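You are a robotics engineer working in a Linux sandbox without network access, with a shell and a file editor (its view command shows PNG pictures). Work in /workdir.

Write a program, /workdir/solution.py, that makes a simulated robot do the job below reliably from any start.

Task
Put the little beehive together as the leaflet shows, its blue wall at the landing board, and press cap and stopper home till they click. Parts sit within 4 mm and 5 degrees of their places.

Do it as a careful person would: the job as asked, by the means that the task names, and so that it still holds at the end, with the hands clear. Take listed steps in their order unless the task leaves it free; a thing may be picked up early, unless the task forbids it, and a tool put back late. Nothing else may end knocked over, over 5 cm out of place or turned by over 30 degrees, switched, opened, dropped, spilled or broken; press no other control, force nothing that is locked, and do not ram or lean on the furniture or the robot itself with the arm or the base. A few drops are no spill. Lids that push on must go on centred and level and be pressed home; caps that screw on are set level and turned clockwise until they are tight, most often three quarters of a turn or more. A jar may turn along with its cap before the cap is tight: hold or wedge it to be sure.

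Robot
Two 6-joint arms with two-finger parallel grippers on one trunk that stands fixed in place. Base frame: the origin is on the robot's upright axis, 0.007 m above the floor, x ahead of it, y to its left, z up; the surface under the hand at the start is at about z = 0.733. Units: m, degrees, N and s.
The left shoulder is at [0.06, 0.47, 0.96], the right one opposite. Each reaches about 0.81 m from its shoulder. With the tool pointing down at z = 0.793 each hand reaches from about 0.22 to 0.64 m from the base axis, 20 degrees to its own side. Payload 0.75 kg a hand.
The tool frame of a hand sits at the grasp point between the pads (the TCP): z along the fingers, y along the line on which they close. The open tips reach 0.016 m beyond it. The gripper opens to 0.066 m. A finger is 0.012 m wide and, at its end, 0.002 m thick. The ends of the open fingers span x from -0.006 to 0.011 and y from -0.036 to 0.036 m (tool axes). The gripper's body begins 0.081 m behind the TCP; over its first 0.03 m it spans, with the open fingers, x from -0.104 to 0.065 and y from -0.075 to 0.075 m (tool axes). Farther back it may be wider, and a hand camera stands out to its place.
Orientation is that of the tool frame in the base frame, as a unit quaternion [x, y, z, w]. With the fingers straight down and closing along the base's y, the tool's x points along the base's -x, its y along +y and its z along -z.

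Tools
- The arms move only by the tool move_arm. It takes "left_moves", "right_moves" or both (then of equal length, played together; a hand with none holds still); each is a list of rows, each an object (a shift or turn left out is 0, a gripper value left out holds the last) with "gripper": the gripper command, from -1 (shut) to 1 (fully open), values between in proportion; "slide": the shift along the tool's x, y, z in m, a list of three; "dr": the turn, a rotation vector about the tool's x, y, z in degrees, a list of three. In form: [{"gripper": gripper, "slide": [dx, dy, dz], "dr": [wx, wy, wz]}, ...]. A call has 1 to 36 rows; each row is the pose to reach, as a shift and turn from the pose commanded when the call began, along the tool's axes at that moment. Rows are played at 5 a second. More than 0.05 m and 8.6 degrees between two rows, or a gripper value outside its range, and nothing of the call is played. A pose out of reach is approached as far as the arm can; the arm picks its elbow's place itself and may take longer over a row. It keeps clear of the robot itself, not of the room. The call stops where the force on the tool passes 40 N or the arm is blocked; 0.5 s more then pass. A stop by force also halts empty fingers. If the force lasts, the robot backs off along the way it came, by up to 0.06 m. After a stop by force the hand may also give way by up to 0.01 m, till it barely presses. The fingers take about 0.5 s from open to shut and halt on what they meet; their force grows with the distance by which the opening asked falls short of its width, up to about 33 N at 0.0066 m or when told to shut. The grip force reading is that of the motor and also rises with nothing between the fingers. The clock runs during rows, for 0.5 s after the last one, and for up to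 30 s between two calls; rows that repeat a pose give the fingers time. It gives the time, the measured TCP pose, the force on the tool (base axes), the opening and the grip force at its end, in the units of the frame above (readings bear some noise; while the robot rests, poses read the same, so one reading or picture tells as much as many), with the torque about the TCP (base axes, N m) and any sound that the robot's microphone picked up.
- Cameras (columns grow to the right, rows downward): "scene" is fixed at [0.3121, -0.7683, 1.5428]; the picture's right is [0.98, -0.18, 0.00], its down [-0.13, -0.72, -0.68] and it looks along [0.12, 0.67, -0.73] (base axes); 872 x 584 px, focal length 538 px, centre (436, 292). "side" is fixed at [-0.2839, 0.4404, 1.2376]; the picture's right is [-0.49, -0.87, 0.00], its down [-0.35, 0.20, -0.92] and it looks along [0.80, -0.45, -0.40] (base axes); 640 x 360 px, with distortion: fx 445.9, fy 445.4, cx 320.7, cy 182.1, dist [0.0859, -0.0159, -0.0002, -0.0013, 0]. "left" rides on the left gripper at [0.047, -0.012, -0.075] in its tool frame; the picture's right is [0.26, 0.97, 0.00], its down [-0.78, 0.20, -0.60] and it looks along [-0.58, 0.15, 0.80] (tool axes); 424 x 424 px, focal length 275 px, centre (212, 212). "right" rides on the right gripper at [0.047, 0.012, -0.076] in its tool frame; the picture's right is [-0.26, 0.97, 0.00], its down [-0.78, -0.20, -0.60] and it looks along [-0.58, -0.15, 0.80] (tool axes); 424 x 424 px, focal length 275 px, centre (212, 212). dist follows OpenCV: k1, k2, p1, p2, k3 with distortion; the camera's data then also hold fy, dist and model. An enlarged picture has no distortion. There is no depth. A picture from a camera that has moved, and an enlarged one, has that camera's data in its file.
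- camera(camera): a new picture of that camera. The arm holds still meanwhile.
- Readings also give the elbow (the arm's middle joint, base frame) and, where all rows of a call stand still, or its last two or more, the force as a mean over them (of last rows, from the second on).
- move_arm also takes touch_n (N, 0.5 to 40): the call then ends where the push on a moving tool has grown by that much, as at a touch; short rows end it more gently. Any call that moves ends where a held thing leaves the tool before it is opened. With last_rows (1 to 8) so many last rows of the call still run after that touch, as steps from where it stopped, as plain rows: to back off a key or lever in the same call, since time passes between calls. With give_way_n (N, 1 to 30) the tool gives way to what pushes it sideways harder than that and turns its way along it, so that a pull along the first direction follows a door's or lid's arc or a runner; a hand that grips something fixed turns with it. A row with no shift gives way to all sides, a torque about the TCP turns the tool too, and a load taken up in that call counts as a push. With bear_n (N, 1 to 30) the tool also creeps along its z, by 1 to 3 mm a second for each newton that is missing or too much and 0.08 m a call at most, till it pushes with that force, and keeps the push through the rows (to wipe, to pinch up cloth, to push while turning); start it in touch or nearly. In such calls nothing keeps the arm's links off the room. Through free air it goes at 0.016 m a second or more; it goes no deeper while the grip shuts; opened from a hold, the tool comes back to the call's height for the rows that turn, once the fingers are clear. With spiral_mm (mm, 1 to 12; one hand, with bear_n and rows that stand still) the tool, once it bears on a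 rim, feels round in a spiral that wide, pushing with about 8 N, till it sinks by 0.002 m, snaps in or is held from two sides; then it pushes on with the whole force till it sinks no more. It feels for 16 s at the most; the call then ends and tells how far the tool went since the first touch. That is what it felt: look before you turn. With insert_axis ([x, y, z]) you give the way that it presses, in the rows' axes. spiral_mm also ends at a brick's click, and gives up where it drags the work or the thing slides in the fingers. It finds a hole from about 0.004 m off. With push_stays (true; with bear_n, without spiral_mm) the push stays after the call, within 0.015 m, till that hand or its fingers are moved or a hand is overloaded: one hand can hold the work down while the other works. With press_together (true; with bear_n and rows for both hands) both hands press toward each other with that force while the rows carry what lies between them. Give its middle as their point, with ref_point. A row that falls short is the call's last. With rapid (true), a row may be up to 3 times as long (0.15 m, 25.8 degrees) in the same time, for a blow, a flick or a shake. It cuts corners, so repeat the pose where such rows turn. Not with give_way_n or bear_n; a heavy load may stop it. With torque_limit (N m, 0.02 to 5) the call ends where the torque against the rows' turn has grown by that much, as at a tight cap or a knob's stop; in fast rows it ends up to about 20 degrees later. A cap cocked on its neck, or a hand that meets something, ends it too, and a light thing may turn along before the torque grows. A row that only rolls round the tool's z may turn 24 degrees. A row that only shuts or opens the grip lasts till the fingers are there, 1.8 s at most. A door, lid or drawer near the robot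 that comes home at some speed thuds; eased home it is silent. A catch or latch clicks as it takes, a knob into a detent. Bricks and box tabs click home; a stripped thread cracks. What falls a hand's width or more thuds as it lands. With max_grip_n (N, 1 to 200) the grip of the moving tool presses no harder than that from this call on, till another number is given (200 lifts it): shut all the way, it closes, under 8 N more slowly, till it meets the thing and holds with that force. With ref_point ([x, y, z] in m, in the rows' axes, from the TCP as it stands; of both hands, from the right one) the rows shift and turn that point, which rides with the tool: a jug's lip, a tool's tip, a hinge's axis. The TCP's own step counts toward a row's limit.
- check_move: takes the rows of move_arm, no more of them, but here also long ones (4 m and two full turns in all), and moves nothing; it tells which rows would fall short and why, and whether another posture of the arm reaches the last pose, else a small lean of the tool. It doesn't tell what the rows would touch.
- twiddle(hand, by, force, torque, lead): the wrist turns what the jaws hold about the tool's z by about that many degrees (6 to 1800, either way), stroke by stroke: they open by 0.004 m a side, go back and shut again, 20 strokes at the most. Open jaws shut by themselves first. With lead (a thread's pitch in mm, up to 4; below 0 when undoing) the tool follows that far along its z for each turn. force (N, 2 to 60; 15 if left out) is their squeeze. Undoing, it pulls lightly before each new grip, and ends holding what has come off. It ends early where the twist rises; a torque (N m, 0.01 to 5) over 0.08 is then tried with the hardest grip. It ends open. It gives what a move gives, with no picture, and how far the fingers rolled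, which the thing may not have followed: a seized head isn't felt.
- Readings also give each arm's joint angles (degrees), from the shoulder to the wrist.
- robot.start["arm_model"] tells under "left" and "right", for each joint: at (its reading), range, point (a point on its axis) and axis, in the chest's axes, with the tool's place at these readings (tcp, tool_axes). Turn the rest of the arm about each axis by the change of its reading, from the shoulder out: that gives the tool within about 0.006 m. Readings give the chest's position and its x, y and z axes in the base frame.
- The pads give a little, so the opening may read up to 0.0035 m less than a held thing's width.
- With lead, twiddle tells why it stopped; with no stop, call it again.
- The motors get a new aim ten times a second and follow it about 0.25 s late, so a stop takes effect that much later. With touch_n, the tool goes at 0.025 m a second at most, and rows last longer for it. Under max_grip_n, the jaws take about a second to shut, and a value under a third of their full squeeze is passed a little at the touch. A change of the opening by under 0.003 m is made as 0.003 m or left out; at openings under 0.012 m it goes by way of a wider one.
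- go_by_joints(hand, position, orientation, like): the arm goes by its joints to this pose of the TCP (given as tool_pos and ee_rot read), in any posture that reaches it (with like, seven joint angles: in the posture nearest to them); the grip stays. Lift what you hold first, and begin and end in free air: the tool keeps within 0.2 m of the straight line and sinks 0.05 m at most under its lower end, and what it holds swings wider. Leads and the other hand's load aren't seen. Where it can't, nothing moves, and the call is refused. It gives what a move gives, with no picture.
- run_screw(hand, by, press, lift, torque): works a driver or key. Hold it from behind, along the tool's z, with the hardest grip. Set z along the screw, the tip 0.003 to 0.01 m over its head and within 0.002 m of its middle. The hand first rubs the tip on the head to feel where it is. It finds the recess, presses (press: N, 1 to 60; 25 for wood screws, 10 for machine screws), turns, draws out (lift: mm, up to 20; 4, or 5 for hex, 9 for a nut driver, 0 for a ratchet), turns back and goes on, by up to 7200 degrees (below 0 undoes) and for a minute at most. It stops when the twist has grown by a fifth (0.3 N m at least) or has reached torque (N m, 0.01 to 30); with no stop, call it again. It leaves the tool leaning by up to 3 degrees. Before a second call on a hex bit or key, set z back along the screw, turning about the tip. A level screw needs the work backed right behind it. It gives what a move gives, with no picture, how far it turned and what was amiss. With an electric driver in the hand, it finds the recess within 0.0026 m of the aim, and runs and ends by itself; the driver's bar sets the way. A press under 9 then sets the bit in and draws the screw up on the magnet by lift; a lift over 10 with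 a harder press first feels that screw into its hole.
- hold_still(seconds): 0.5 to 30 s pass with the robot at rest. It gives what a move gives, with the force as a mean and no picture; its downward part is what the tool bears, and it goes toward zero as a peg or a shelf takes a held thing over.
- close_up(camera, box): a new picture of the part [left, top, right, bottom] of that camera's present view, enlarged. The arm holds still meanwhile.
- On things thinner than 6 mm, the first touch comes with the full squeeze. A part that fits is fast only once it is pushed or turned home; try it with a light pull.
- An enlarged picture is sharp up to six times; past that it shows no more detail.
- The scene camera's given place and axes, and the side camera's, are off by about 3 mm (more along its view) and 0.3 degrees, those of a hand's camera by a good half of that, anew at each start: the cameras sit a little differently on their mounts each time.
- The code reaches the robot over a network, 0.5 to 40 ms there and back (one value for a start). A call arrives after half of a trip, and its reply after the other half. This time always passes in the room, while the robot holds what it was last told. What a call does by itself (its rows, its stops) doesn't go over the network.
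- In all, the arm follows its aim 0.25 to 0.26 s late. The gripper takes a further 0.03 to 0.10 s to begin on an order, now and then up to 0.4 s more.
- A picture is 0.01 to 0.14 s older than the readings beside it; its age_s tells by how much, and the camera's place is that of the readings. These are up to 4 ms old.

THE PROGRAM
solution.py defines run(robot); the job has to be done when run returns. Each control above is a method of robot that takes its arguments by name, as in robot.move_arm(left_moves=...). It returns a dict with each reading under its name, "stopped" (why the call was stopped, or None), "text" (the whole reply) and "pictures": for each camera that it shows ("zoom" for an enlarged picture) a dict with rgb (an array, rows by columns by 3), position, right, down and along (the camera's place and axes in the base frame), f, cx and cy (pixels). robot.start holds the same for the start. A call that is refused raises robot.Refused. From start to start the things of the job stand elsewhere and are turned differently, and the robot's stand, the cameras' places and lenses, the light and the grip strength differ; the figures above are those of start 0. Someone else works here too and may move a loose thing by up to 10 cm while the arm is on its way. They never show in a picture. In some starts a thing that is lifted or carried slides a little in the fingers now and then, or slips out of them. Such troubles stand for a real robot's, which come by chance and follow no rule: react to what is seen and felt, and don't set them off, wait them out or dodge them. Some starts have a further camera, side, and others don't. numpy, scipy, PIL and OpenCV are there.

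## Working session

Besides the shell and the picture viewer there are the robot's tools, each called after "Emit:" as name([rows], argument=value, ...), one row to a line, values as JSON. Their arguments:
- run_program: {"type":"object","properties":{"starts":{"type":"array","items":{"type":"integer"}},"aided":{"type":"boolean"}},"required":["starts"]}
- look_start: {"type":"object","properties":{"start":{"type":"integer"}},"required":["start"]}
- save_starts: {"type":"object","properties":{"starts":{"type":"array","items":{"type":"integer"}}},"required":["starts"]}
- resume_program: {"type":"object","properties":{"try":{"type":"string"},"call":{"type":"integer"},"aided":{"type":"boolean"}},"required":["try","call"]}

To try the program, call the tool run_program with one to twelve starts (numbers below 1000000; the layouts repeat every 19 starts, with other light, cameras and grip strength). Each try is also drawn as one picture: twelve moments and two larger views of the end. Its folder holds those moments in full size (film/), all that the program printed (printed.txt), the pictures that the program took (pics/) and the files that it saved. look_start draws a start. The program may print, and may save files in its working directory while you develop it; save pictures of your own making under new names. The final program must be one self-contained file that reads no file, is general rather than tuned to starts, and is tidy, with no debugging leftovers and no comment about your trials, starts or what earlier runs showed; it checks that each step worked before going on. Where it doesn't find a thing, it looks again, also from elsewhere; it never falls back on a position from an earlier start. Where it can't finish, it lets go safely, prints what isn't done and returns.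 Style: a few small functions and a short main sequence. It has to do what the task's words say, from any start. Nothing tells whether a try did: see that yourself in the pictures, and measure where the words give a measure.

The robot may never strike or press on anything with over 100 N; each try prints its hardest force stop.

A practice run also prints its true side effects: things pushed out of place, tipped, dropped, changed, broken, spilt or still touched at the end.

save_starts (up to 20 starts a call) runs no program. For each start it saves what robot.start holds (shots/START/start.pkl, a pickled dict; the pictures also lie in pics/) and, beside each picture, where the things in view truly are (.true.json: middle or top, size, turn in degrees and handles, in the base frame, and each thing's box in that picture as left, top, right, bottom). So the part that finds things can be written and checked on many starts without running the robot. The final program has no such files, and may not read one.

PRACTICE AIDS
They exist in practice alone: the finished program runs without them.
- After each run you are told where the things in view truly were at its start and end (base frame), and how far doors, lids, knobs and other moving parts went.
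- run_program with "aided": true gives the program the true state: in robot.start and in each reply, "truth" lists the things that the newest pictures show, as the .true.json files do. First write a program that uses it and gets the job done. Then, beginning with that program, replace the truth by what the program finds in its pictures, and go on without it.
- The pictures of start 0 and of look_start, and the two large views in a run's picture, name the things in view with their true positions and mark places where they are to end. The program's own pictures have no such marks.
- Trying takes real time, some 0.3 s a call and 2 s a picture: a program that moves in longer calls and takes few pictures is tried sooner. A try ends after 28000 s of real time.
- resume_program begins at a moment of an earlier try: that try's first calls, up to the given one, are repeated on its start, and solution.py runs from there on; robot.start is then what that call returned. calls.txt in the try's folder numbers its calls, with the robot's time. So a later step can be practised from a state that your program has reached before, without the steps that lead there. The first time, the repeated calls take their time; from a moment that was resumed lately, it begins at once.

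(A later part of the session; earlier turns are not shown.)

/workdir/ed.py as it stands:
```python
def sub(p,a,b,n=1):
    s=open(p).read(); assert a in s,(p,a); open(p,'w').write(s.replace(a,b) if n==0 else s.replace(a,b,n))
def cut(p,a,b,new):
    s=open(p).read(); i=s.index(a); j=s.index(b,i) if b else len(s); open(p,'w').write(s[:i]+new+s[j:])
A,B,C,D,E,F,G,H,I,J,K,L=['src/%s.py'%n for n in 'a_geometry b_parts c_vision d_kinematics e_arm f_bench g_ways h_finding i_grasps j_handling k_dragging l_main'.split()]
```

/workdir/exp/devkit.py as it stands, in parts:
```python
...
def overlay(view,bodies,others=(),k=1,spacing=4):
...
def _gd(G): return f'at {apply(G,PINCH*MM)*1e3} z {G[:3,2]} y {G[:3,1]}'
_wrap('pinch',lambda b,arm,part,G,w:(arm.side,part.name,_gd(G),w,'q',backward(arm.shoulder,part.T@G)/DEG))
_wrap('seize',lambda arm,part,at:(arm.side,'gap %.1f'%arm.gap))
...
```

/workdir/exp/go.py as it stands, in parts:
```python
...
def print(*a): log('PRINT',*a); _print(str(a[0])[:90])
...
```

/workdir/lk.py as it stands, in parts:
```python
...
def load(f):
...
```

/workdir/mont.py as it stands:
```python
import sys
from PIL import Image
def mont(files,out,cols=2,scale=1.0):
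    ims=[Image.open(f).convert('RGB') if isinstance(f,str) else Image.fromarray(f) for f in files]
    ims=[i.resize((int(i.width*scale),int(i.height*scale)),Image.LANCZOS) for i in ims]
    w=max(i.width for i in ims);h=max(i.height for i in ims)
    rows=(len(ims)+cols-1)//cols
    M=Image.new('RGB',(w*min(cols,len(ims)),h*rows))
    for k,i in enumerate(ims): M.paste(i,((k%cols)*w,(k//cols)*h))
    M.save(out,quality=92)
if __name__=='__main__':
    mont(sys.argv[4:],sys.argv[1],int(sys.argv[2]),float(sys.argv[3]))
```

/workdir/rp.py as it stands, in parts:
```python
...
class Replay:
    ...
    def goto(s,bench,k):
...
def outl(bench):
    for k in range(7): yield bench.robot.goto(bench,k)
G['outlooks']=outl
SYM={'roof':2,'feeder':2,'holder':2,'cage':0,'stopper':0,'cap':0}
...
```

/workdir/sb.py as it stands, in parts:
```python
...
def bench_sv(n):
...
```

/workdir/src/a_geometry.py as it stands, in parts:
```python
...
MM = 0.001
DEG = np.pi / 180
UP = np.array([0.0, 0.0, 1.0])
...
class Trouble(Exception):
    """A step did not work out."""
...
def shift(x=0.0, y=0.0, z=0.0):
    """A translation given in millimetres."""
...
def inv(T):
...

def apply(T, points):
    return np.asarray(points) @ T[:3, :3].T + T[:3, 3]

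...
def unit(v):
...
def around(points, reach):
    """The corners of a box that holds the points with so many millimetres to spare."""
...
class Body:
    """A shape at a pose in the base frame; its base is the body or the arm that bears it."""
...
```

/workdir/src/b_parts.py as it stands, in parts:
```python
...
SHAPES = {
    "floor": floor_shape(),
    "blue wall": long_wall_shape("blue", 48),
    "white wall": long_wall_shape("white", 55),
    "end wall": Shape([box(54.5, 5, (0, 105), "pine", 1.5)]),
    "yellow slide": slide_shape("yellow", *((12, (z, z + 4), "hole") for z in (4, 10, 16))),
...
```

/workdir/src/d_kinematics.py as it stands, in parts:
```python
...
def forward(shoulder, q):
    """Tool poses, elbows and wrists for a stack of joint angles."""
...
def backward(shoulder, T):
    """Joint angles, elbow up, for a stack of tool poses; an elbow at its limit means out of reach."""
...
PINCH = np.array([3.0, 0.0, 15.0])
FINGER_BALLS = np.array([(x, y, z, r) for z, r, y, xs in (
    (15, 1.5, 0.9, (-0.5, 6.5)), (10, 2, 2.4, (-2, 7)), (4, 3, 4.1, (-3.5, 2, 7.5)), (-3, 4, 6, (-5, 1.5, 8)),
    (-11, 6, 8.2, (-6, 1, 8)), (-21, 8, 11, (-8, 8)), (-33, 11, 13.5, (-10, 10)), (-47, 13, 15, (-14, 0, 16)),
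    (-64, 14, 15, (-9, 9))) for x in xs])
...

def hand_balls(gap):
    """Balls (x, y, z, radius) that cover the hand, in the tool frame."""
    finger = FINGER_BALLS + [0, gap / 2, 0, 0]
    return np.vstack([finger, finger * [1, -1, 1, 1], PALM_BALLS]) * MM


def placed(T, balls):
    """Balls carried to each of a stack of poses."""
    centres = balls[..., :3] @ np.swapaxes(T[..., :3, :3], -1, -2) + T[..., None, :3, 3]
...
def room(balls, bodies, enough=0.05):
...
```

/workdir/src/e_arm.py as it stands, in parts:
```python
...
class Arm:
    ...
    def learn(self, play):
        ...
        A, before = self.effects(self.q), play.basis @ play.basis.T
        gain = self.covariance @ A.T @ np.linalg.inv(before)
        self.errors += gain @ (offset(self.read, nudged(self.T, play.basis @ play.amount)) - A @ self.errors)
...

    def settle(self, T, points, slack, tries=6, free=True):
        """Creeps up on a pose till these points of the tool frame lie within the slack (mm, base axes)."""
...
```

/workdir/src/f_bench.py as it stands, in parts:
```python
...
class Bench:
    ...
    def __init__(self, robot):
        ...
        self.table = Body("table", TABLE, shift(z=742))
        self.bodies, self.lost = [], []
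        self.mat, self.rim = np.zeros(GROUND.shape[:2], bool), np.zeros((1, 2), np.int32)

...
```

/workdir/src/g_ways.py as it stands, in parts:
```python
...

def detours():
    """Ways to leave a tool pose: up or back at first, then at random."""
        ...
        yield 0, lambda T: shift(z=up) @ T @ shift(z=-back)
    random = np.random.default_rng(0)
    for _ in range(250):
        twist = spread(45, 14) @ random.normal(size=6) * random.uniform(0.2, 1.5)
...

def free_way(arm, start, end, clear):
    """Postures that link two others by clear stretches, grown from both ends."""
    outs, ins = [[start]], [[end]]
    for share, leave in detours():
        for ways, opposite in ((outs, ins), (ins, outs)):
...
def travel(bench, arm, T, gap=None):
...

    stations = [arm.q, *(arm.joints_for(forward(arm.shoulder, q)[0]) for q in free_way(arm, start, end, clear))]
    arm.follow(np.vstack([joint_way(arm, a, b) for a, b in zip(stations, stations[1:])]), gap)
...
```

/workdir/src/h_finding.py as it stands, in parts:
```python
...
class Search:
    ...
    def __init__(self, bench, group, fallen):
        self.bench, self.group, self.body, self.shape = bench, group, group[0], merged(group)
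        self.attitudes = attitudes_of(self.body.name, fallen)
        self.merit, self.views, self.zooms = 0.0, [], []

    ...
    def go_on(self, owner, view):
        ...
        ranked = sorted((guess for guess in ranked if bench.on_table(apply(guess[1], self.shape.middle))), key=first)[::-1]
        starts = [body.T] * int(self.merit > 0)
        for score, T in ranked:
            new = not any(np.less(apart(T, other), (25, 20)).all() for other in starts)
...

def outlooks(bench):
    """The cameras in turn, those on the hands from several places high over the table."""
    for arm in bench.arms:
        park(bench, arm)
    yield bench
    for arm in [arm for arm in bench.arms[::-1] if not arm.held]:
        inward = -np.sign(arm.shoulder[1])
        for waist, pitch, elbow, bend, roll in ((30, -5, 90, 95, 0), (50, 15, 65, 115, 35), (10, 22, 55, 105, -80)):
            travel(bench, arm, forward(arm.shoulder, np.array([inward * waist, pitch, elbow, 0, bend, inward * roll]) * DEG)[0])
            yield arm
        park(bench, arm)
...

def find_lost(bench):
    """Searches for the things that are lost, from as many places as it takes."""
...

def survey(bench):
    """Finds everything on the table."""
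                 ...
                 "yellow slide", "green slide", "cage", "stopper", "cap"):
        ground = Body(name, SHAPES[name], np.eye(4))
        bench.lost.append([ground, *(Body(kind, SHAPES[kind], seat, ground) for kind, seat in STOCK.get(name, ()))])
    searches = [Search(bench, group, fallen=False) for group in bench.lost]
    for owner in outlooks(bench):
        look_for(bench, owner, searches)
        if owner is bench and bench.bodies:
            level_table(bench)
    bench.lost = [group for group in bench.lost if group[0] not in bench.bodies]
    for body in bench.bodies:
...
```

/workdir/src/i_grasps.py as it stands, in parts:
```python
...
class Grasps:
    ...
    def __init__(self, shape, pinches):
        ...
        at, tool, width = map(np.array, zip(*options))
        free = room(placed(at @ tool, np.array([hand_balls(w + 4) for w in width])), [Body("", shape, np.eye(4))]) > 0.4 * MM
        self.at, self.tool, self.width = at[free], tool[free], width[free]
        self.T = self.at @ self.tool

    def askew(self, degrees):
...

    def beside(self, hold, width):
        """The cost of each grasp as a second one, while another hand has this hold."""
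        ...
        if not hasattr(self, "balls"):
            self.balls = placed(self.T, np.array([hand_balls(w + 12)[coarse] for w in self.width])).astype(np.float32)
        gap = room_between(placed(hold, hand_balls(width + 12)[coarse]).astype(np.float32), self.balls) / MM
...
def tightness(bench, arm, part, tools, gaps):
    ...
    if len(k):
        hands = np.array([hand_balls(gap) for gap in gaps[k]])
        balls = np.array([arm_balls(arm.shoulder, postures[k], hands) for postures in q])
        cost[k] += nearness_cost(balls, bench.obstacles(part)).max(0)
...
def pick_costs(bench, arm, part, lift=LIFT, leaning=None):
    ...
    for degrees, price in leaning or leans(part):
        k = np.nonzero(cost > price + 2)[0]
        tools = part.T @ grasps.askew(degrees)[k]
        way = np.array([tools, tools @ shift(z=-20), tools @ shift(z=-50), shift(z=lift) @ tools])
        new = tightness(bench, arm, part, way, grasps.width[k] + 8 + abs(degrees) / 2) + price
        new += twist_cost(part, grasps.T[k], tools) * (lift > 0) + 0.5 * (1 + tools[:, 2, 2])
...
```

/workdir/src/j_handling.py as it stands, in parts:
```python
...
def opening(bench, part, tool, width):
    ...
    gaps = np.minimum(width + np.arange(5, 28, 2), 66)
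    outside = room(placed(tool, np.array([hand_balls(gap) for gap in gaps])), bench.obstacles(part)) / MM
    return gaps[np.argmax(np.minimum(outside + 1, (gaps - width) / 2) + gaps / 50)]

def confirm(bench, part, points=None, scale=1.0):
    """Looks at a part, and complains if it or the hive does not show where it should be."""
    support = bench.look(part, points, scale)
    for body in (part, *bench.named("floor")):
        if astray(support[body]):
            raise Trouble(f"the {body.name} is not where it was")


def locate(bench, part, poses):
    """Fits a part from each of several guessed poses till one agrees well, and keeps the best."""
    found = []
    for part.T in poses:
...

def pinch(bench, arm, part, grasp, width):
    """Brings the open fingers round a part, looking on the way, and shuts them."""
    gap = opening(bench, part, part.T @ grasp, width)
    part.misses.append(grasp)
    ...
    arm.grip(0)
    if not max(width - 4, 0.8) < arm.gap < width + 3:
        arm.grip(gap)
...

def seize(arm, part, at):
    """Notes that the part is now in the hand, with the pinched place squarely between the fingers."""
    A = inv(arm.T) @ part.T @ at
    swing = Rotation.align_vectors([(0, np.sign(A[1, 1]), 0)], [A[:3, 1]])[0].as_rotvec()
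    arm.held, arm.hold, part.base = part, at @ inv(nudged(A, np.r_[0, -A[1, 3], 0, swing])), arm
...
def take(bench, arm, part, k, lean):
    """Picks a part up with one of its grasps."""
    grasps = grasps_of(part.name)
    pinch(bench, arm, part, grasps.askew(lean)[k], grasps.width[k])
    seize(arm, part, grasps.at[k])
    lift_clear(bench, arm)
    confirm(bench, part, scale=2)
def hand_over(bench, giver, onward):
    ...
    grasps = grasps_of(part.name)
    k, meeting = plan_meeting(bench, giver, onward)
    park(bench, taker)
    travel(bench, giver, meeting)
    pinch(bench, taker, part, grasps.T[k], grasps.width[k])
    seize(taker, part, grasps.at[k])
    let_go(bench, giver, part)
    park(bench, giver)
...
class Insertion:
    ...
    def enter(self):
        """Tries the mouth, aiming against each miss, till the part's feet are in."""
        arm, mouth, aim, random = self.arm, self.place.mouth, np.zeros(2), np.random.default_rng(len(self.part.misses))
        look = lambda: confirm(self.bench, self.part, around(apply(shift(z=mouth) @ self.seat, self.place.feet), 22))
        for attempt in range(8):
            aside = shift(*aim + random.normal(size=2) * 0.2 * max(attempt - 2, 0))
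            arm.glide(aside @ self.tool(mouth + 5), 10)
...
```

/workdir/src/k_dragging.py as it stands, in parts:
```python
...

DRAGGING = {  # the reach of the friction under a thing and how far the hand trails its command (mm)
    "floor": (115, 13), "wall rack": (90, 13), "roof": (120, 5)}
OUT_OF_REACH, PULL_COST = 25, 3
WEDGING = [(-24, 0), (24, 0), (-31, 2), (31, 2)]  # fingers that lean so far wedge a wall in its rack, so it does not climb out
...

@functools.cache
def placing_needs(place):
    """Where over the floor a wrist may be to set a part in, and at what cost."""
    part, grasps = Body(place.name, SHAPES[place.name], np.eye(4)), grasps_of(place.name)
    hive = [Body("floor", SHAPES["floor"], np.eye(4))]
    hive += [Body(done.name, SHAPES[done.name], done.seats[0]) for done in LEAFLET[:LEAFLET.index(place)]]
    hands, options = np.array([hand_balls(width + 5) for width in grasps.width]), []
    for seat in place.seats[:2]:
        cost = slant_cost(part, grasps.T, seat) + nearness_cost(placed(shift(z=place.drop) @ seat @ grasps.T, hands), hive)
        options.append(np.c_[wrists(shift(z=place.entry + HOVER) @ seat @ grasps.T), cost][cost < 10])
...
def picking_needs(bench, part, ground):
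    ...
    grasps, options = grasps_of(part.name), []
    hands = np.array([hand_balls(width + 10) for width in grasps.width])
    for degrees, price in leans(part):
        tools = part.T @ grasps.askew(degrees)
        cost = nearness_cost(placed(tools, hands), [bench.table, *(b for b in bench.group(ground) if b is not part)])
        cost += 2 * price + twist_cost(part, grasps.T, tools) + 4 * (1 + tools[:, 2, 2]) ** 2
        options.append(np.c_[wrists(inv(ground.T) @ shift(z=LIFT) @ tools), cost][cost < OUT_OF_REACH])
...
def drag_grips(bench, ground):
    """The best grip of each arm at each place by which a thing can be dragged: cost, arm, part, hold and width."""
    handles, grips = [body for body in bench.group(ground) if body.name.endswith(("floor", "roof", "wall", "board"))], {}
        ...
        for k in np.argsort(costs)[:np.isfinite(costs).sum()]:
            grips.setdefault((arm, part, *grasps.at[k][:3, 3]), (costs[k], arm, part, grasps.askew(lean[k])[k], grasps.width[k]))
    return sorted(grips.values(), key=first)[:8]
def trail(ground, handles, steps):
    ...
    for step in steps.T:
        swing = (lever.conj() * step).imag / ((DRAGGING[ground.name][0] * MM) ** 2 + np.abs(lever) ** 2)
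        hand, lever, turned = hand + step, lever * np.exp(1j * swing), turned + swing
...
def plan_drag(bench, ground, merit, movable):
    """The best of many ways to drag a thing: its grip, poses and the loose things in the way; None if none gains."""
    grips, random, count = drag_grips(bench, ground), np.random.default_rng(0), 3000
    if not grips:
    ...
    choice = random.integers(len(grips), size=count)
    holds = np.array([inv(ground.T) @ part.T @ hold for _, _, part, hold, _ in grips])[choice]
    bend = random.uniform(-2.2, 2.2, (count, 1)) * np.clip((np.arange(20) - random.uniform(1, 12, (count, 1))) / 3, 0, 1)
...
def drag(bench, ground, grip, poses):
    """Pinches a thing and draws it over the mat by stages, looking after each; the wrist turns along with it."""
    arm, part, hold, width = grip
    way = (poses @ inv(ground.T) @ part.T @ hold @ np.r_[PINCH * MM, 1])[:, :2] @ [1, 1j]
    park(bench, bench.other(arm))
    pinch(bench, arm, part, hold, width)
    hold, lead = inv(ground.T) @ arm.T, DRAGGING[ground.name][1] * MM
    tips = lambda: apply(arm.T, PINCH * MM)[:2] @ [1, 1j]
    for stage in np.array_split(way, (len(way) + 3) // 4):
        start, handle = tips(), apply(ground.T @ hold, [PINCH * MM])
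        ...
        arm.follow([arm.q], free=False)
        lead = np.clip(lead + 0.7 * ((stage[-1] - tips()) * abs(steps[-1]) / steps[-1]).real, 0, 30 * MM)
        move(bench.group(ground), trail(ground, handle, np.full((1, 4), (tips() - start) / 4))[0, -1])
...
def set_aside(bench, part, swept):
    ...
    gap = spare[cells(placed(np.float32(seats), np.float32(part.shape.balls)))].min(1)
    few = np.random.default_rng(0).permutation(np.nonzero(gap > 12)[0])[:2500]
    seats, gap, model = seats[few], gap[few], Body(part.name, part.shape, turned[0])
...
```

View /workdir/v/a.jpg

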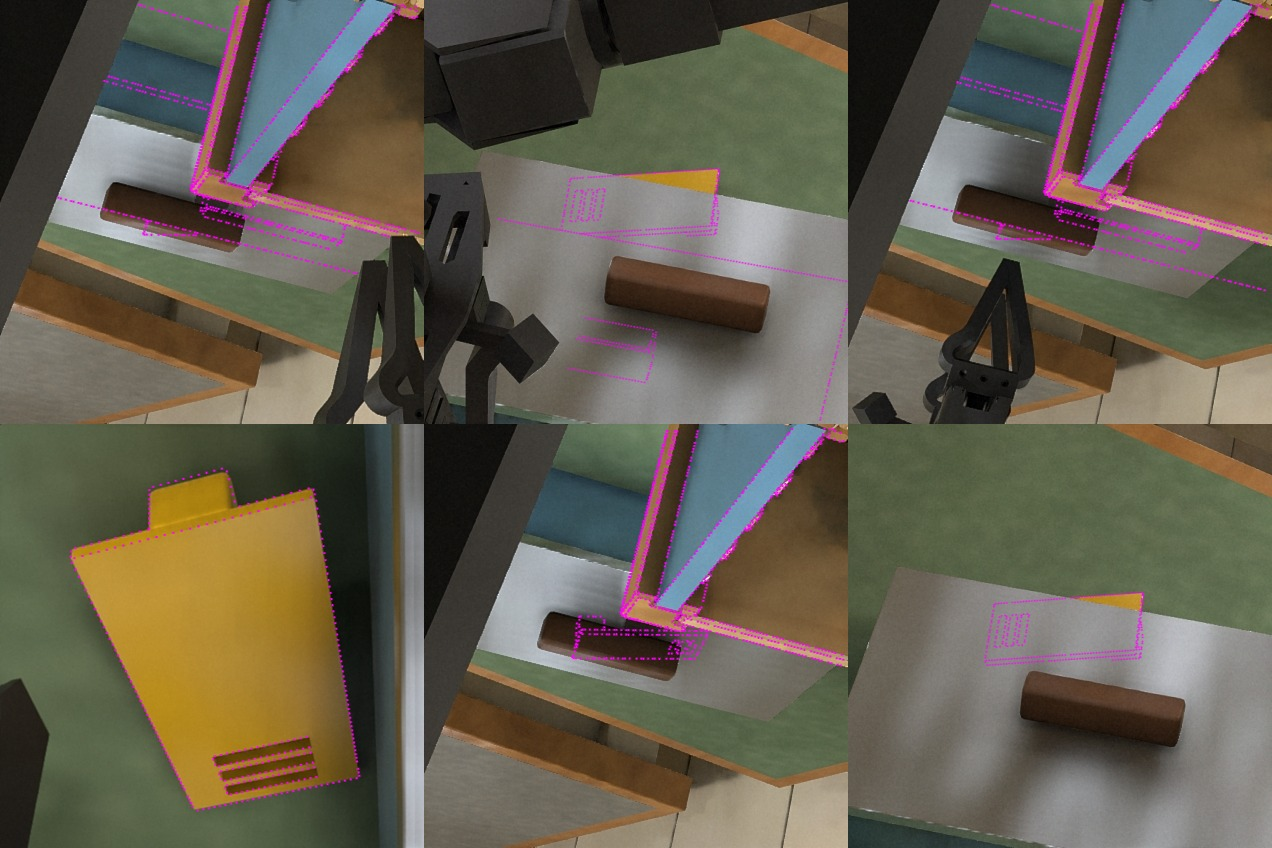

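```bash
cd /workdir && sed -n 1,20p src/a_geometry.py; sed -n 49,52p src/a_geometry.py; cat > t10.py <<'E'
from sb import *
for n in map(int,sys.argv[1:]):
    b=bench_sv(n); o=[]
    for p in b.loose()+[x for x in b.bodies if x.base and x.base.name!='wall rack']:
        c=least_pick_cost(b,p)
        if c>3:
            why=[]; B=b.bodies
            for x in B:
                if x is not p and np.linalg.norm(x.middle-p.middle)<0.25:
                    b.bodies=[y for y in B if y is not x]; c2=least_pick_cost(b,p); b.bodies=B
                    if c2<c-1: why.append('%s %.0f'%(x.name,c2))
            o.append('%s %.0f tilt %s %s'%(p.name,c,p.T[2,:3].round(1),why))
    print(n,o)
E
./par t10.py; python3 - <<'E'
import sys; sys.argv=['x']
from sb import *
b=bench_sv(6); r=Replay(6); r.goto(b,0); p=b.named('yellow slide')[0]; b.robot=r
v=b.shoot(b,around(p.middle,70)); Image.fromarray(overlay(v,b.bodies)).save('v/a.jpg')
E
```

```text
"""Assembles the little beehive with two arms.

Every part is known as a few convex solids. Their edges are fitted to the pictures, which tells
where the parts and the hands truly are; grasps and ways are planned on the same solids.
"""
import functools
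import itertools
import operator

import cv2
import numpy as np
from scipy.spatial import ConvexHull
from scipy.spatial.transform import Rotation

MM = 0.001
DEG = np.pi / 180
UP = np.array([0.0, 0.0, 1.0])
first = operator.itemgetter(0)


def inv(T):
    return pose(-T[:3, :3].T @ T[:3, 3], T[:3, :3].T)


0 ['roof 4 tilt [0. 0. 1.] []']
1 ['roof 19 tilt [0. 0. 1.] []']
2 []
3 []
4 ['cage inf tilt [0. 0. 1.] []']
5 []
6 ["yellow slide inf tilt [0.  1.  0.2] ['holder 0']"]
7 ["cap 5 tilt [0. 0. 1.] ['green slide 0']"]
8 []
9 []
10 []
11 []
12 []
13 []
14 ['roof 7 tilt [0. 0. 1.] []']
15 []
16 []
17 []
18 []
```

View /workdir/v/a.jpg

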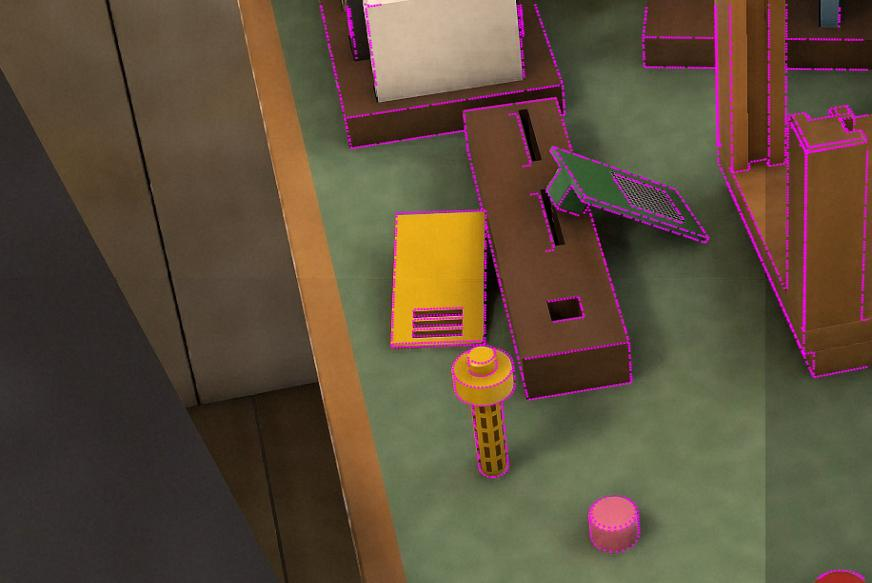

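```bash
cd /workdir && python3 - <<'E'
from ed import *
cut(A,'def inv(T)','def apply','')
sub(A,"first = operator.itemgetter(0)\n","first, inv = operator.itemgetter(0), np.linalg.inv\n")
for p in (C,D,E,F,H,I,J,K):
    s=open(p).read(); open(p,'w').write(s.replace('np.linalg.inv(','inv('))
# grasps with lean
sub(I,'''        free = room(placed(at @ tool, np.array([hand_balls(w + 4) for w in width])), [Body("", shape, np.eye(4))]) > 0.4 * MM
        self.at, self.tool, self.width = at[free], tool[free], width[free]
        self.T = self.at @ self.tool
''','''        self.model = Body("model", shape, np.eye(4))
        free = self.fits(at @ tool, width)
        self.at, self.tool, self.width = at[free], tool[free], width[free]
        self.T = self.at @ self.tool

    def fits(self, tools, widths):
        return room(placed(tools, hand_balls(widths + 4)), [self.model]) > 0.4 * MM
''')
sub(I,'''    def beside(''','''    @functools.cache
    def spans(self, degrees):
        """The widths that leaning fingers have to get round; infinite where they would reach too deep."""
        spans = np.full(len(self.T), np.inf)
        for extra in range(15, -1, -3):
            spans = np.where(self.fits(self.askew(degrees), self.width + extra), self.width + extra, spans)
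        return spans

    def beside(''')
sub(I,"np.array([hand_balls(w + 12)[coarse] for w in self.width])","hand_balls(self.width + 12)[:, coarse]")
sub(I,"        hands = np.array([hand_balls(gap) for gap in gaps[k]])\n","        hands = hand_balls(gaps[k])\n")
sub(I,"k = np.nonzero(cost > price + 2)[0]","k = np.nonzero((cost > price + 2) & (grasps.spans(degrees) < 60))[0]")
sub(I,"grasps.width[k] + 8 + abs(degrees) / 2)","grasps.spans(degrees)[k] + 8)")
cut(D,'def hand_balls','def placed','''def hand_balls(gap):
    """Balls (x, y, z, radius) that cover the hand, in the tool frame, for one finger gap or for each of many."""
    finger = FINGER_BALLS + np.multiply.outer(gap, [[0, 0.5, 0, 0]])
    palm = np.broadcast_to(PALM_BALLS, np.shape(gap) + PALM_BALLS.shape)
    return np.concatenate([finger, finger * [1, -1, 1, 1], palm], -2) * MM


''')
sub(J,"np.array([hand_balls(gap) for gap in gaps])","hand_balls(gaps)")
sub(K,"np.array([hand_balls(width + 5) for width in grasps.width])","hand_balls(grasps.width + 5)")
sub(K,'''    hands = np.array([hand_balls(width + 10) for width in grasps.width])
''','')
sub(K,'''        tools = part.T @ grasps.askew(degrees)
''','''        k = np.isfinite(grasps.spans(degrees))
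        tools, hands = part.T @ grasps.askew(degrees)[k], hand_balls(grasps.spans(degrees)[k] + 8)
''')
sub(K,"twist_cost(part, grasps.T, tools) + 4","twist_cost(part, grasps.T[k], tools) + 4")
sub(J,'''def pinch(bench, arm, part, grasp, width):
    """Brings the open fingers round a part, looking on the way, and shuts them."""
''','''def pinch(bench, arm, part, k, lean=0):
    """Brings the open fingers round a part by one of its grasps, looking on the way, and shuts them."""
    grasps = grasps_of(part.name)
    grasp, width = grasps.askew(lean)[k], grasps.spans(lean)[k]
''')
sub(J,"max(width - 4, 0.8) < arm.gap","max(grasps.width[k] - 4, 0.8) < arm.gap")
sub(J,'''    grasps = grasps_of(part.name)
    pinch(bench, arm, part, grasps.askew(lean)[k], grasps.width[k])
    seize(arm, part, grasps.at[k])
''','''    pinch(bench, arm, part, k, lean)
    seize(arm, part, k)
''')
sub(J,'''    grasps = grasps_of(part.name)
    k, meeting''','''    k, meeting''')
sub(J,'''    pinch(bench, taker, part, grasps.T[k], grasps.width[k])
    seize(taker, part, grasps.at[k])
''','''    pinch(bench, taker, part, k)
    seize(taker, part, k)
''')
sub(J,"def seize(arm, part, at):","def seize(arm, part, k):")
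sub(J,"    A = inv(arm.T) @ part.T @ at\n","    at = grasps_of(part.name).at[k]\n    A = inv(arm.T) @ part.T @ at\n")
sub(K,"cost, arm, part, hold and width","cost, arm, part, grasp and lean")
sub(K,"(costs[k], arm, part, grasps.askew(lean[k])[k], grasps.width[k]))","(costs[k], arm, part, k, lean[k]))")
sub(K,"part.T @ hold for _, _, part, hold, _ in grips]","part.T @ grasps_of(part.name).askew(lean)[k] for _, _, part, k, lean in grips]")
sub(K,'''    arm, part, hold, width = grip
    way = (poses @ inv(ground.T) @ part.T @ hold @ np.r_[PINCH * MM, 1])[:, :2] @ [1, 1j]
''','''    arm, part, k, lean = grip
    way = (poses @ inv(ground.T) @ part.T @ grasps_of(part.name).at[k])[:, :2, 3] @ [1, 1j]
''')
sub(K,"pinch(bench, arm, part, hold, width)","pinch(bench, arm, part, k, lean)")
sub(K,"DRAGGING[ground.name][1] * MM\n","5 * MM\n")
sub(K,"np.array_split(way, (len(way) + 3) // 4)","np.split(way, range(2, len(way), 4))")
sub(K,"lead + 0.7 * ((","lead + 0.8 * ((")
cut(K,"DRAGGING = {","OUT_OF_REACH,",'''FOOTING = {"floor": 115, "wall rack": 90, "roof": 120}  # how far the friction under a thing reaches from its middle (mm)
''')
sub(K,"DRAGGING[ground.name][0]","FOOTING[ground.name]")
# bystanders
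cut(J,'def confirm','def locate','''def confirm(bench, part, points=None, scale=1.0):
    """Looks at a part, and complains if it or a thing near it does not show where it should be."""
    support = bench.look(part, points, scale)
    near = [body for body in bench.resting(part)
            if not body.base and np.linalg.norm(body.middle - part.middle) < body.shape.radius + 0.15]
    for body in (part, *near):
        if astray(support[body]) and astray(bench.look(body, scale=4)[body]):
            raise Trouble(f"the {body.name} is not where it was")


''')
cut(H,'def find_lost','def survey','''def outlooks_on(bench, points):
    """The hands' cameras in turn, each time from a place where it looks down on the next of these points."""
    for point in points:
        choices = []
        for arm in [arm for arm in bench.arms if not arm.held]:
            q = bench.random.uniform((-90, -30, 35, -60, 20, -150), (90, 65, 140, 60, 120, 150), (20000, 6)) * DEG
            lenses = forward(arm.shoulder, q)[0] @ arm.mount
            ray, seen = point - lenses[:, :3, 3], unit((inv(lenses) @ np.r_[point, 1])[:, :3])
            cost = 2 * np.linalg.norm(seen - unit(np.array([0, -0.35, 1])), axis=1) + 3 * np.linalg.norm(ray + 0.28 * UP, axis=1)
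            few = np.argsort(cost)[:40]
            choices += [(cost[k], arm, q[k]) for k in few[clearance(bench, arm, q[few]) > 45 * MM][:1]]
        for _, arm, q in sorted(choices, key=first)[:1]:
            travel(bench, arm, forward(arm.shoulder, q)[0])
            yield arm
            park(bench, arm)


def find_lost(bench):
    """Searches for the things that are lost, first about where they were last, from as many places as it takes."""
    searches = [Search(bench, group, fallen=True) for group in bench.lost]
    spots = [group[0].middle * [1, 1, 0] + bench.table.T[:3, 3] + bench.random.normal(size=3) * [stray, stray, 0]
             for stray in (0, 0.1, 0.15) for group in bench.lost]
    owners = itertools.chain([bench], outlooks_on(bench, spots), outlooks(bench))
    while searches and (owner := next(owners, None)):
        look_for(bench, owner, searches)
    bench.lost = [group for group in bench.lost if group[0] not in bench.bodies]


def take_stock(bench):
    """Checks that things are where they are thought to be, large ones first, and searches for those that are not."""
    for arm in bench.arms:
        park(bench, arm)
    things = sorted(bench.resting(*(place.part for place in LEAFLET)), key=lambda body: -body.shape.radius)
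    support = bench.look(things[0], around([body.middle for body in things], 50)) if things else {}
    for body in things:
        if body in bench.bodies and support[body][0] < 0.2 and astray(bench.look(body, scale=4)[body]):
            bench.lose(body)
            if body.shape.radius > 0.1:
                look_for(bench, bench, [Search(bench, bench.lost[-1], fallen=True)])
    find_lost(bench)


''')
cut(H,'def outlooks(bench)','    for arm in [arm for arm in bench.arms[::-1]','''def outlooks(bench):
    """The hands' cameras in turn, from several places high over the table."""
''')
sub(H,'''    for owner in outlooks(bench):
        look_for(bench, owner, searches)
        if owner is bench and bench.bodies:
            level_table(bench)
''','''    for arm in bench.arms:
        park(bench, arm)
    look_for(bench, bench, searches)
    if bench.bodies:
        level_table(bench)
    for arm in outlooks(bench):
        look_for(bench, arm, searches)
''')
sub(H,"        self.attitudes = attitudes_of(self.body.name, fallen)\n","        self.attitudes, self.last = attitudes_of(self.body.name, fallen), [self.body.T] * fallen\n")
sub(H,"starts = [body.T] * int(self.merit > 0)\n","starts = [body.T] * int(self.merit > 0) + self.last\n")
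sub(H,"ground = Body(name, SHAPES[name], np.eye(4))","ground = Body(name, SHAPES[name], shift(x=450))")
sub(H,"Body(kind, SHAPES[kind], seat, ground)","Body(kind, SHAPES[kind], ground.T @ seat, ground)")
sub(F,"        self.bodies, self.lost = [], []\n","        self.bodies, self.lost, self.random = [], [], np.random.default_rng(0)\n")
sub(J,", random = self.arm, self.place.mouth, np.zeros(2), np.random.default_rng(len(self.part.misses))"," = self.arm, self.place.mouth, np.zeros(2)")
sub(J,"aim + random.normal","aim + self.bench.random.normal")
sub(K,"np.random.default_rng(0), 3000","bench.random, 3000"); sub(K,"np.random.default_rng(0).permutation","bench.random.permutation")
sub(G,"def detours():","def detours(random):"); sub(G,"    random = np.random.default_rng(0)\n",""); sub(G,"in detours():","in detours(random):")
sub(G,"def free_way(arm, start, end, clear):","def free_way(arm, start, end, clear, random):"); sub(G,"free_way(arm, start, end, clear))","free_way(arm, start, end, clear, bench.random))")
sub('exp/devkit.py',"lambda b,arm,part,G,w:(arm.side,part.name,_gd(G),w,'q',backward(arm.shoulder,part.T@G)/DEG))","lambda b,arm,part,k,lean=0:(arm.side,part.name,'lean %d'%lean,_gd(G:=grasps_of(part.name).askew(lean)[k]),grasps_of(part.name).spans(lean)[k],'q',backward(arm.shoulder,part.T@G)/DEG))")
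sub('rp.py',"    for k in range(7): yield bench.robot.goto(bench,k)\nG['outlooks']=outl","    for k in range(1,7): yield bench.robot.goto(bench,k)\nG['outlooks']=outl\nif 't7' in sys.argv[0]: G['park']=lambda b,a:b.robot.goto(b,0)")
E
grep -n "def around" -A5 src/a_geometry.py; ./lg 025_start107 | awk '{n=substr($1,2)+0} n>=350&&n<=387' | cut -c1-150;  ./par t5.py | cut -c1-220
```

```text
96:def around(points, reach):
97-    """The corners of a box that holds the points with so many millimetres to spare."""
98-    points = np.atleast_2d(points)
99-    return np.array(grid(*zip(points.min(0) - reach * MM, points.max(0) + reach * MM)))
100-
101-
[350 361] SET_IN right end wall at [0.8 0. 90.6] z [-0.3 0. -1.] y [0. -1. 0.]
[356 367] look end wall 0.45/804 moved [0.3 0.1 0.4 -0.2 -0.3 0.1] 5 views all 0.42 cpu 0.7
[361 370] look end wall 0.48/663 moved [-0.1 0.2 -0. 0.1 -0. 0.] 4 views all 0.47 cpu 0.6
[367 375] settle right 6 calls miss 5.75 [-0.6 -3.1 -3.2 -0.2 0.5 -0.1]
[372 378] look end wall 0.48/656 moved [-1.1 -1.3 0.1 -0.7 0.6 -0.1] 4 views all 0.47 cpu 0.6
[372 378] mouth [1.6 4.2 105.5 0. -0.2 0.1] 0.6490124155747878 [0. 0.]
[377 381] look end wall 0.48/658 moved [0.2 0.5 -0.2 0.3 -0. 0.] 4 views all 0.47 cpu 0.6
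[382 385] settle right 5 calls miss 1.17 [0.4 -0.5 -1.5 0. 0.2 -0.1]
[387 389] look end wall 0.47/665 moved [0.2 0.7 0.1 0.4 -0.1 0.2] 4 views all 0.46 cpu 0.6
[387 389] mouth [-0.5 -0.6 96.2 0.1 -0.1 0.] -8.672982212972542 [-1. -1.5]
0 18s d 0.48  
    floor cost 59.7 merit 22.1 from 468.3 [ -67. -267.   -5.] 20 ['roof', 'crown board', 'green slide', 'cap'] [crow 0] [roof 4] [gree 0] [cap 1] right 
    floor cost 20.8 merit 17.5 from 22.1 [-10. -22. -11.] 3 [] right
1 12s d 0.54 roof inf>0 
    floor cost 51.4 merit 41.6 from 164.0 [-42.  19.  12.] 4 ['green slide', 'cage'] [cage 0] [gree 2] left 
    floor cost 38.7 merit 28.7 from 41.6 [-58. -65. -20.] 8 ['green slide', 'cage'] [cage 0] [gree 1] left
2 18s d 0.47  
    floor cost 21.2 merit 14.2 from 21.4 [-16. -56. -13.] 5 ['cap'] [cap 2] right 
    wall rack cost 12.0 merit 8.4 from 62.8 [-53.   9. -20.] 5 [] right 
    wall rack cost 5.6 merit 2.5 from 5.8 [ 24. -14.   4.] 2 [] left
3 19s d 0.45  
    floor cost 33.3 merit 13.2 from 255.3 [ -81. -262.   21.] 20 ['roof'] [roof 0] right 
    wall rack cost 12.6 merit 7.3 from 62.7 [ 55. 113. -71.] 16 [] left 
    wall rack cost 5.3 merit 0.3 from 155.3 [-68. -91.  61.] 14 [] left
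4 11s d 0.46 cage inf>1 
    floor cost 51.0 merit 13.6 from 239.8 [ -81. -269.   -2.] 20 ['roof', 'crown board', 'yellow slide', 'green slide', 'cap'] [crow 0] [roof 0] [gree 1] [yell 0] [cap 1] right
5 26s d 0.50  
    floor cost 32.8 merit 19.7 from 230.7 [-130.  -68.  -33.] 13 ['yellow slide', 'cage', 'cap'] [yell 0] [cage 0] [cap 1] right 
    wall rack cost 11.1 merit 6.6 from 55.8 [ -2.  89. -50.] 11 [] left 
    wall rack cost 5.5 merit 1.4 from 141.0 [-14. -72.  34.] 8 [] left
6 21s d 0.52 yello inf>0 
    floor cost 34.4 merit 25.0 from 211.7 [-78. -68. -27.] 10 ['green slide'] [gree 1] right 
    wall rack cost 11.1 merit 6.1 from 19.9 [  8. 156. -46.] 14 [] left 
    wall rack cost 5.9 merit 0.4 from 160.9 [ -34. -149.   63.] 17 [] left
7 10s d 0.48 green inf>0 
    floor cost 60.4 merit 16.7 from 518.7 [-106. -264.   -4.] 20 ['roof', 'crown board', 'green slide', 'stopper', 'cap'] [crow 0] [roof 4] [stop 0] [cap 6] [gree 3] right [gree 3]
8 18s d 0.44  
    floor cost 53.6 merit 22.3 from 475.0 [ -92. -262.    4.] 20 ['roof', 'crown board', 'cap'] [crow 0] [roof 1] [cap 1] right 
    floor cost 19.0 merit 12.8 from 22.3 [-52. -34. -13.] 5 ['cap'] [cap 1] right 
    wall rack cost 7.1 merit 3.7 from 33.2 [-27.  10.  14.] 3 [] left
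9 19s d 0.51 white 5>1 | blue  11>0 
    floor cost 33.0 merit 21.5 from 137.5 [-70.  -7.  21.] 7 ['yellow slide', 'green slide'] [gree 1] [yell 1] right 
    wall rack cost 14.7 merit 11.5 from 17.5 [-28.   1.  -4.] 2 [] left
10 32s d 0.50  
    floor cost 35.0 merit 28.4 from 110.3 [-50. -37.  13.] 5 ['cage'] [cage 0] right 
    floor cost 22.5 merit 19.5 from 28.4 [-10.  -5.  -3.] 1 [] right [cap 1] 
    wall rack cost 10.0 merit 5.7 from 61.6 [-24. 125.  25.] 9 [] left 
    wall rack cost 136.8 merit 132.3 from 146.7 [ 62. -53.  19.] 11 [] left 
    wall rack cost 112.0 merit 107.9 from 132.3 [-47. -27. -22.] 8 [] left 
    wall rack cost 58.1 merit 54.8 from 107.9 [29. -9. -1.] 2 [] left 
    wall rack cost 3.1 merit 0.1 from 54.8 [-11.  -1.  -4.] 1 [] left
11 20s d 0.42 white inf>0 | blue  inf>0 | end w inf>0 | end w 11>0 
    floor cost 35.9 merit 12.7 from 473.4 [-170. -188.   19.] 18 ['roof', 'yellow slide'] [roof 0] [yell 1] right 
    wall rack cost 185.3 merit 181.0 from 220.8 [-14.   4.  -2.] 1 [] left
12 12s d 0.44  
    floor cost 19.6 merit 12.7 from 24.5 [-37. -97.  -1.] 7 ['yellow slide'] [yell 0] right [stop 2]
13 13s d 0.48 cage inf>1 
    floor cost 56.3 merit 17.8 from 338.6 [ -65. -291.    7.] 20 ['roof', 'crown board', 'cage', 'cap', 'yellow slide'] [crow 0] [roof 1] [yell 1] [cap 1] [cage 1] right
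14 18s d 0.48 white 8>0 
    floor cost 69.3 merit 28.3 from 837.8 [-135. -139.   62.] 20 ['roof', 'yellow slide', 'green slide', 'cage', 'stopper', 'cap'] [roof inf] [stop 0] [cage 0] [cap 1] [gree 1] [yell 0] right 
    floor cost 27.8 merit 15.9 from 28.3 [-32. -51.  18.] 6 ['crown board'] [crow 0] right [cap 3] 
    wall rack cost 64.4 merit 60.9 from 141.6 [  2. -30.  18.] 4 [] left 
    wall rack cost 28.3 merit 24.7 from 60.9 [ -2. -19.   8.] 2 [] left 
    wall rack cost 21.6 merit 18.5 from 24.7 [-5. -7.  5.] 1 [] left 
    wall rack cost 5.2 merit 1.5 from 131.7 [ -1.  34. -20.] 5 [] left
15 23s d 0.46  
    floor cost 22.7 merit 13.3 from 47.8 [-93. -49.  14.] 8 ['cage', 'cap'] [cap 1] [cage 0] right 
    wall rack cost 10.0 merit 5.5 from 11.9 [ 37.  83. -50.] 11 [] left 
    wall rack cost 4.2 merit 0.1 from 142.5 [-23. -65.  34.] 8 [] left
16 14s d 0.45  
    floor cost 46.8 merit 13.1 from 484.7 [-159. -233.  -25.] 20 ['roof', 'crown board', 'green slide', 'cap'] [crow 0] [roof 0] [cap 1] [gree 0] right 
    wall rack cost 7.8 merit 4.5 from 14.0 [  2. -23.  14.] 3 [] left
17 15s d 0.43  
    floor cost 47.1 merit 12.8 from 332.0 [ -93. -264.    5.] 20 ['roof', 'crown board', 'green slide', 'cap'] [crow 0] [roof 1] [gree 1] [cap 1] right 
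    wall rack cost 4.1 merit 0.6 from 9.9 [-26.  19.  18.] 4 [] left 
    wall rack cost 3.0 merit 0.0 from 4.7 [ 7.  4. -5.] 1 [] left
18 10s d 0.48 white inf>0 | blue  inf>0 | end w inf>0 | end w inf>0 
    floor cost 26.5 merit 18.2 from 300.2 [-107.  -66.   45.] 16 ['cap'] [cap 1] right 
    floor cost 17.8 merit 14.6 from 18.2 [-13.  -7.  -7.] 2 [] right
```

```bash
cd /workdir && cat > fw.py <<'E'
from dev import *
f=open(glob.glob('runs/'+sys.argv[1])[0]+'/follow.pkl','rb'); a,b=map(int,sys.argv[2:4]); np.set_printoptions(precision=2,linewidth=250)
O={'left':np.array([.06,.47,.96]),'right':np.array([.06,-.47,.96])}
while 1:
    try: d=pickle.load(f)
    except EOFError: break
    if a<=d['n']<=b:
        o=backward(O[d['side']],d['aim']); print(' '.join(f"{d['n']} want {(d['postures'][-1]-d['q0'])/DEG} went {(d['q1']-d['q0'])/DEG} lag {(d['q1']-o)/DEG} F {d['F']}".split())); last=d
print(last['q1']/DEG,last['bands'].T/DEG)
E
python3 fw.py 025_start107 351 383
```

```text
351 want [-40.73 -12.27 -9.67 52.56 -28. -40.17] went [-41. -12.95 -8.94 52.81 -28.41 -40.55] lag [-0.28 -0.85 0.38 0.3 -0.13 -0.46] F [0.9 0.8 1.9]
357 want [ 0.07 1.04 0.15 0.01 -0.78 0.42] went [ 0. 1.23 0.29 0.31 -0.59 0.27] lag [-0.49 -0.74 0.45 0.41 0.09 -0.54] F [-2.5 -3.4 0.8]
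362 want [ 0. 0. 0. -0.26 -0.36 0.11] went [-0. 0.05 -0.1 -0.25 -0.54 -0.01] lag [-0.35 0.03 0.67 0.51 -0.17 -0.63] F [3.6 3.1 0.5]
363 want [0. 0. 0. 0. 0.28 0.12] went [ 0.08 -0.08 0.15 -0.31 0.36 0.29] lag [-0.27 -0.1 0.93 0.14 -0.34 -0.41] F [-2.6 -2.7 -2.4]
364 want [ 0. 0. 0. 0.17 -0.21 0. ] went [ 0.07 0.07 -0.12 -0.14 -0.17 0.35] lag [-0.28 0.04 0.65 0.07 -0.02 0.04] F [-1. -0.7 -0.7]
365 want [ 0. 0. 0. 0.2 0.11 -0.29] went [ 0.08 0.04 -0.06 -0. 0.02 -0.04] lag [-0.27 0.01 0.72 0.01 -0.45 0.13] F [-0.8 -0.8 0.3]
366 want [ 0. 0. 0. 0.07 0.16 -0.14] went [ 0.04 -0.03 -0.45 -0.07 0.56 -0.01] lag [-0.31 -0.05 0.32 -0.05 -0.01 0.19] F [-5.4 -5.8 -1.5]
367 want [ 0. 0. 0.51 0.07 -0.45 -0.07] went [ 0.11 -0.07 0.07 0.09 -0.56 -0.11] lag [-0.23 -0.1 -0. 0.02 -0.06 0.14] F [0.9 0.6 0.5]
368 want [-0.33 0.42 2.07 0.18 -2.04 0.09] went [-0.06 0.12 1.06 0.1 -1.83 0.1 ] lag [ 0.04 -1.05 -0.91 -0.06 0.21 -0.43] F [-0.1 0.8 14.9]
373 want [-0.32 -1.16 0.77 0.2 0.49 -0.37] went [-0.05 -0.61 0.35 0.03 0.57 -0.12] lag [ 0.05 1.24 -0.31 -0.16 -0.14 0.4 ] F [ 5.7 6.7 -1.7]
378 want [ 0. -0.31 0.42 -0.35 0. 0.19] went [-0.02 -0.38 0.15 -0.1 -0. 0.23] lag [-0.23 1.14 -0.38 0.52 -0.09 -0.36] F [ 5.9 6.6 -0.4]
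379 want [ 0. 0. 0.29 -0.21 0. -0.07] went [-0.01 -0.01 0.14 -0.12 0. -0.43] lag [-0.23 0.24 -0.39 0.51 -0.08 -0.09] F [1.4 1.8 0.1]
380 want [ 0. 0.14 0. -0.06 0.12 0.31] went [ 0.05 0.34 -0.01 -0.28 0.21 0.63] lag [-0.16 -0.48 0.05 0.23 -0.1 -0.11] F [-0.3 -0.9 1.1]
381 want [ 0. -0.17 0. 0.15 -0.06 -0.24] went [-0.01 -0.49 0.01 0.25 -0.19 -0.36] lag [-0.23 0.88 0.07 0.06 -0.07 0.06] F [7. 6.9 0.6]
382 want [ 0. 0.3 0. -0.09 0.12 0.1 ] went [-0.01 0.07 0.11 -0.01 -0.02 0. ] lag [-0.23 -0.81 0.17 0.48 -0.32 -0.43] F [0. 0.1 2.7]
383 want [-0.17 0.67 1.45 0.06 -1.95 0.19] went [-0.03 0.9 1.31 -0.19 -1.84 0.56] lag [ 0.06 -0.49 -0.44 -0.23 0.06 0. ] F [1.6 1.5 3.4]
[46.69 15.16 89.9  -8.53 60.51 40.91] [[-0.23  0.16 -0.03  0.24 -0.11 -0.15]
 [ 0.13  0.83  0.36  0.2   0.1   0.25]]
```

```bash
cd /workdir && sed -i 's/def settle(self, T, points, slack, tries=6,/def settle(self, T, points, slack, tries=12,/' src/e_arm.py && python3 mont.py v/a.jpg 3 1 v/m01.png v/m04.png v/m07.png v/m13.png v/m14.png v/m09.png
```

```text
(no output)
```

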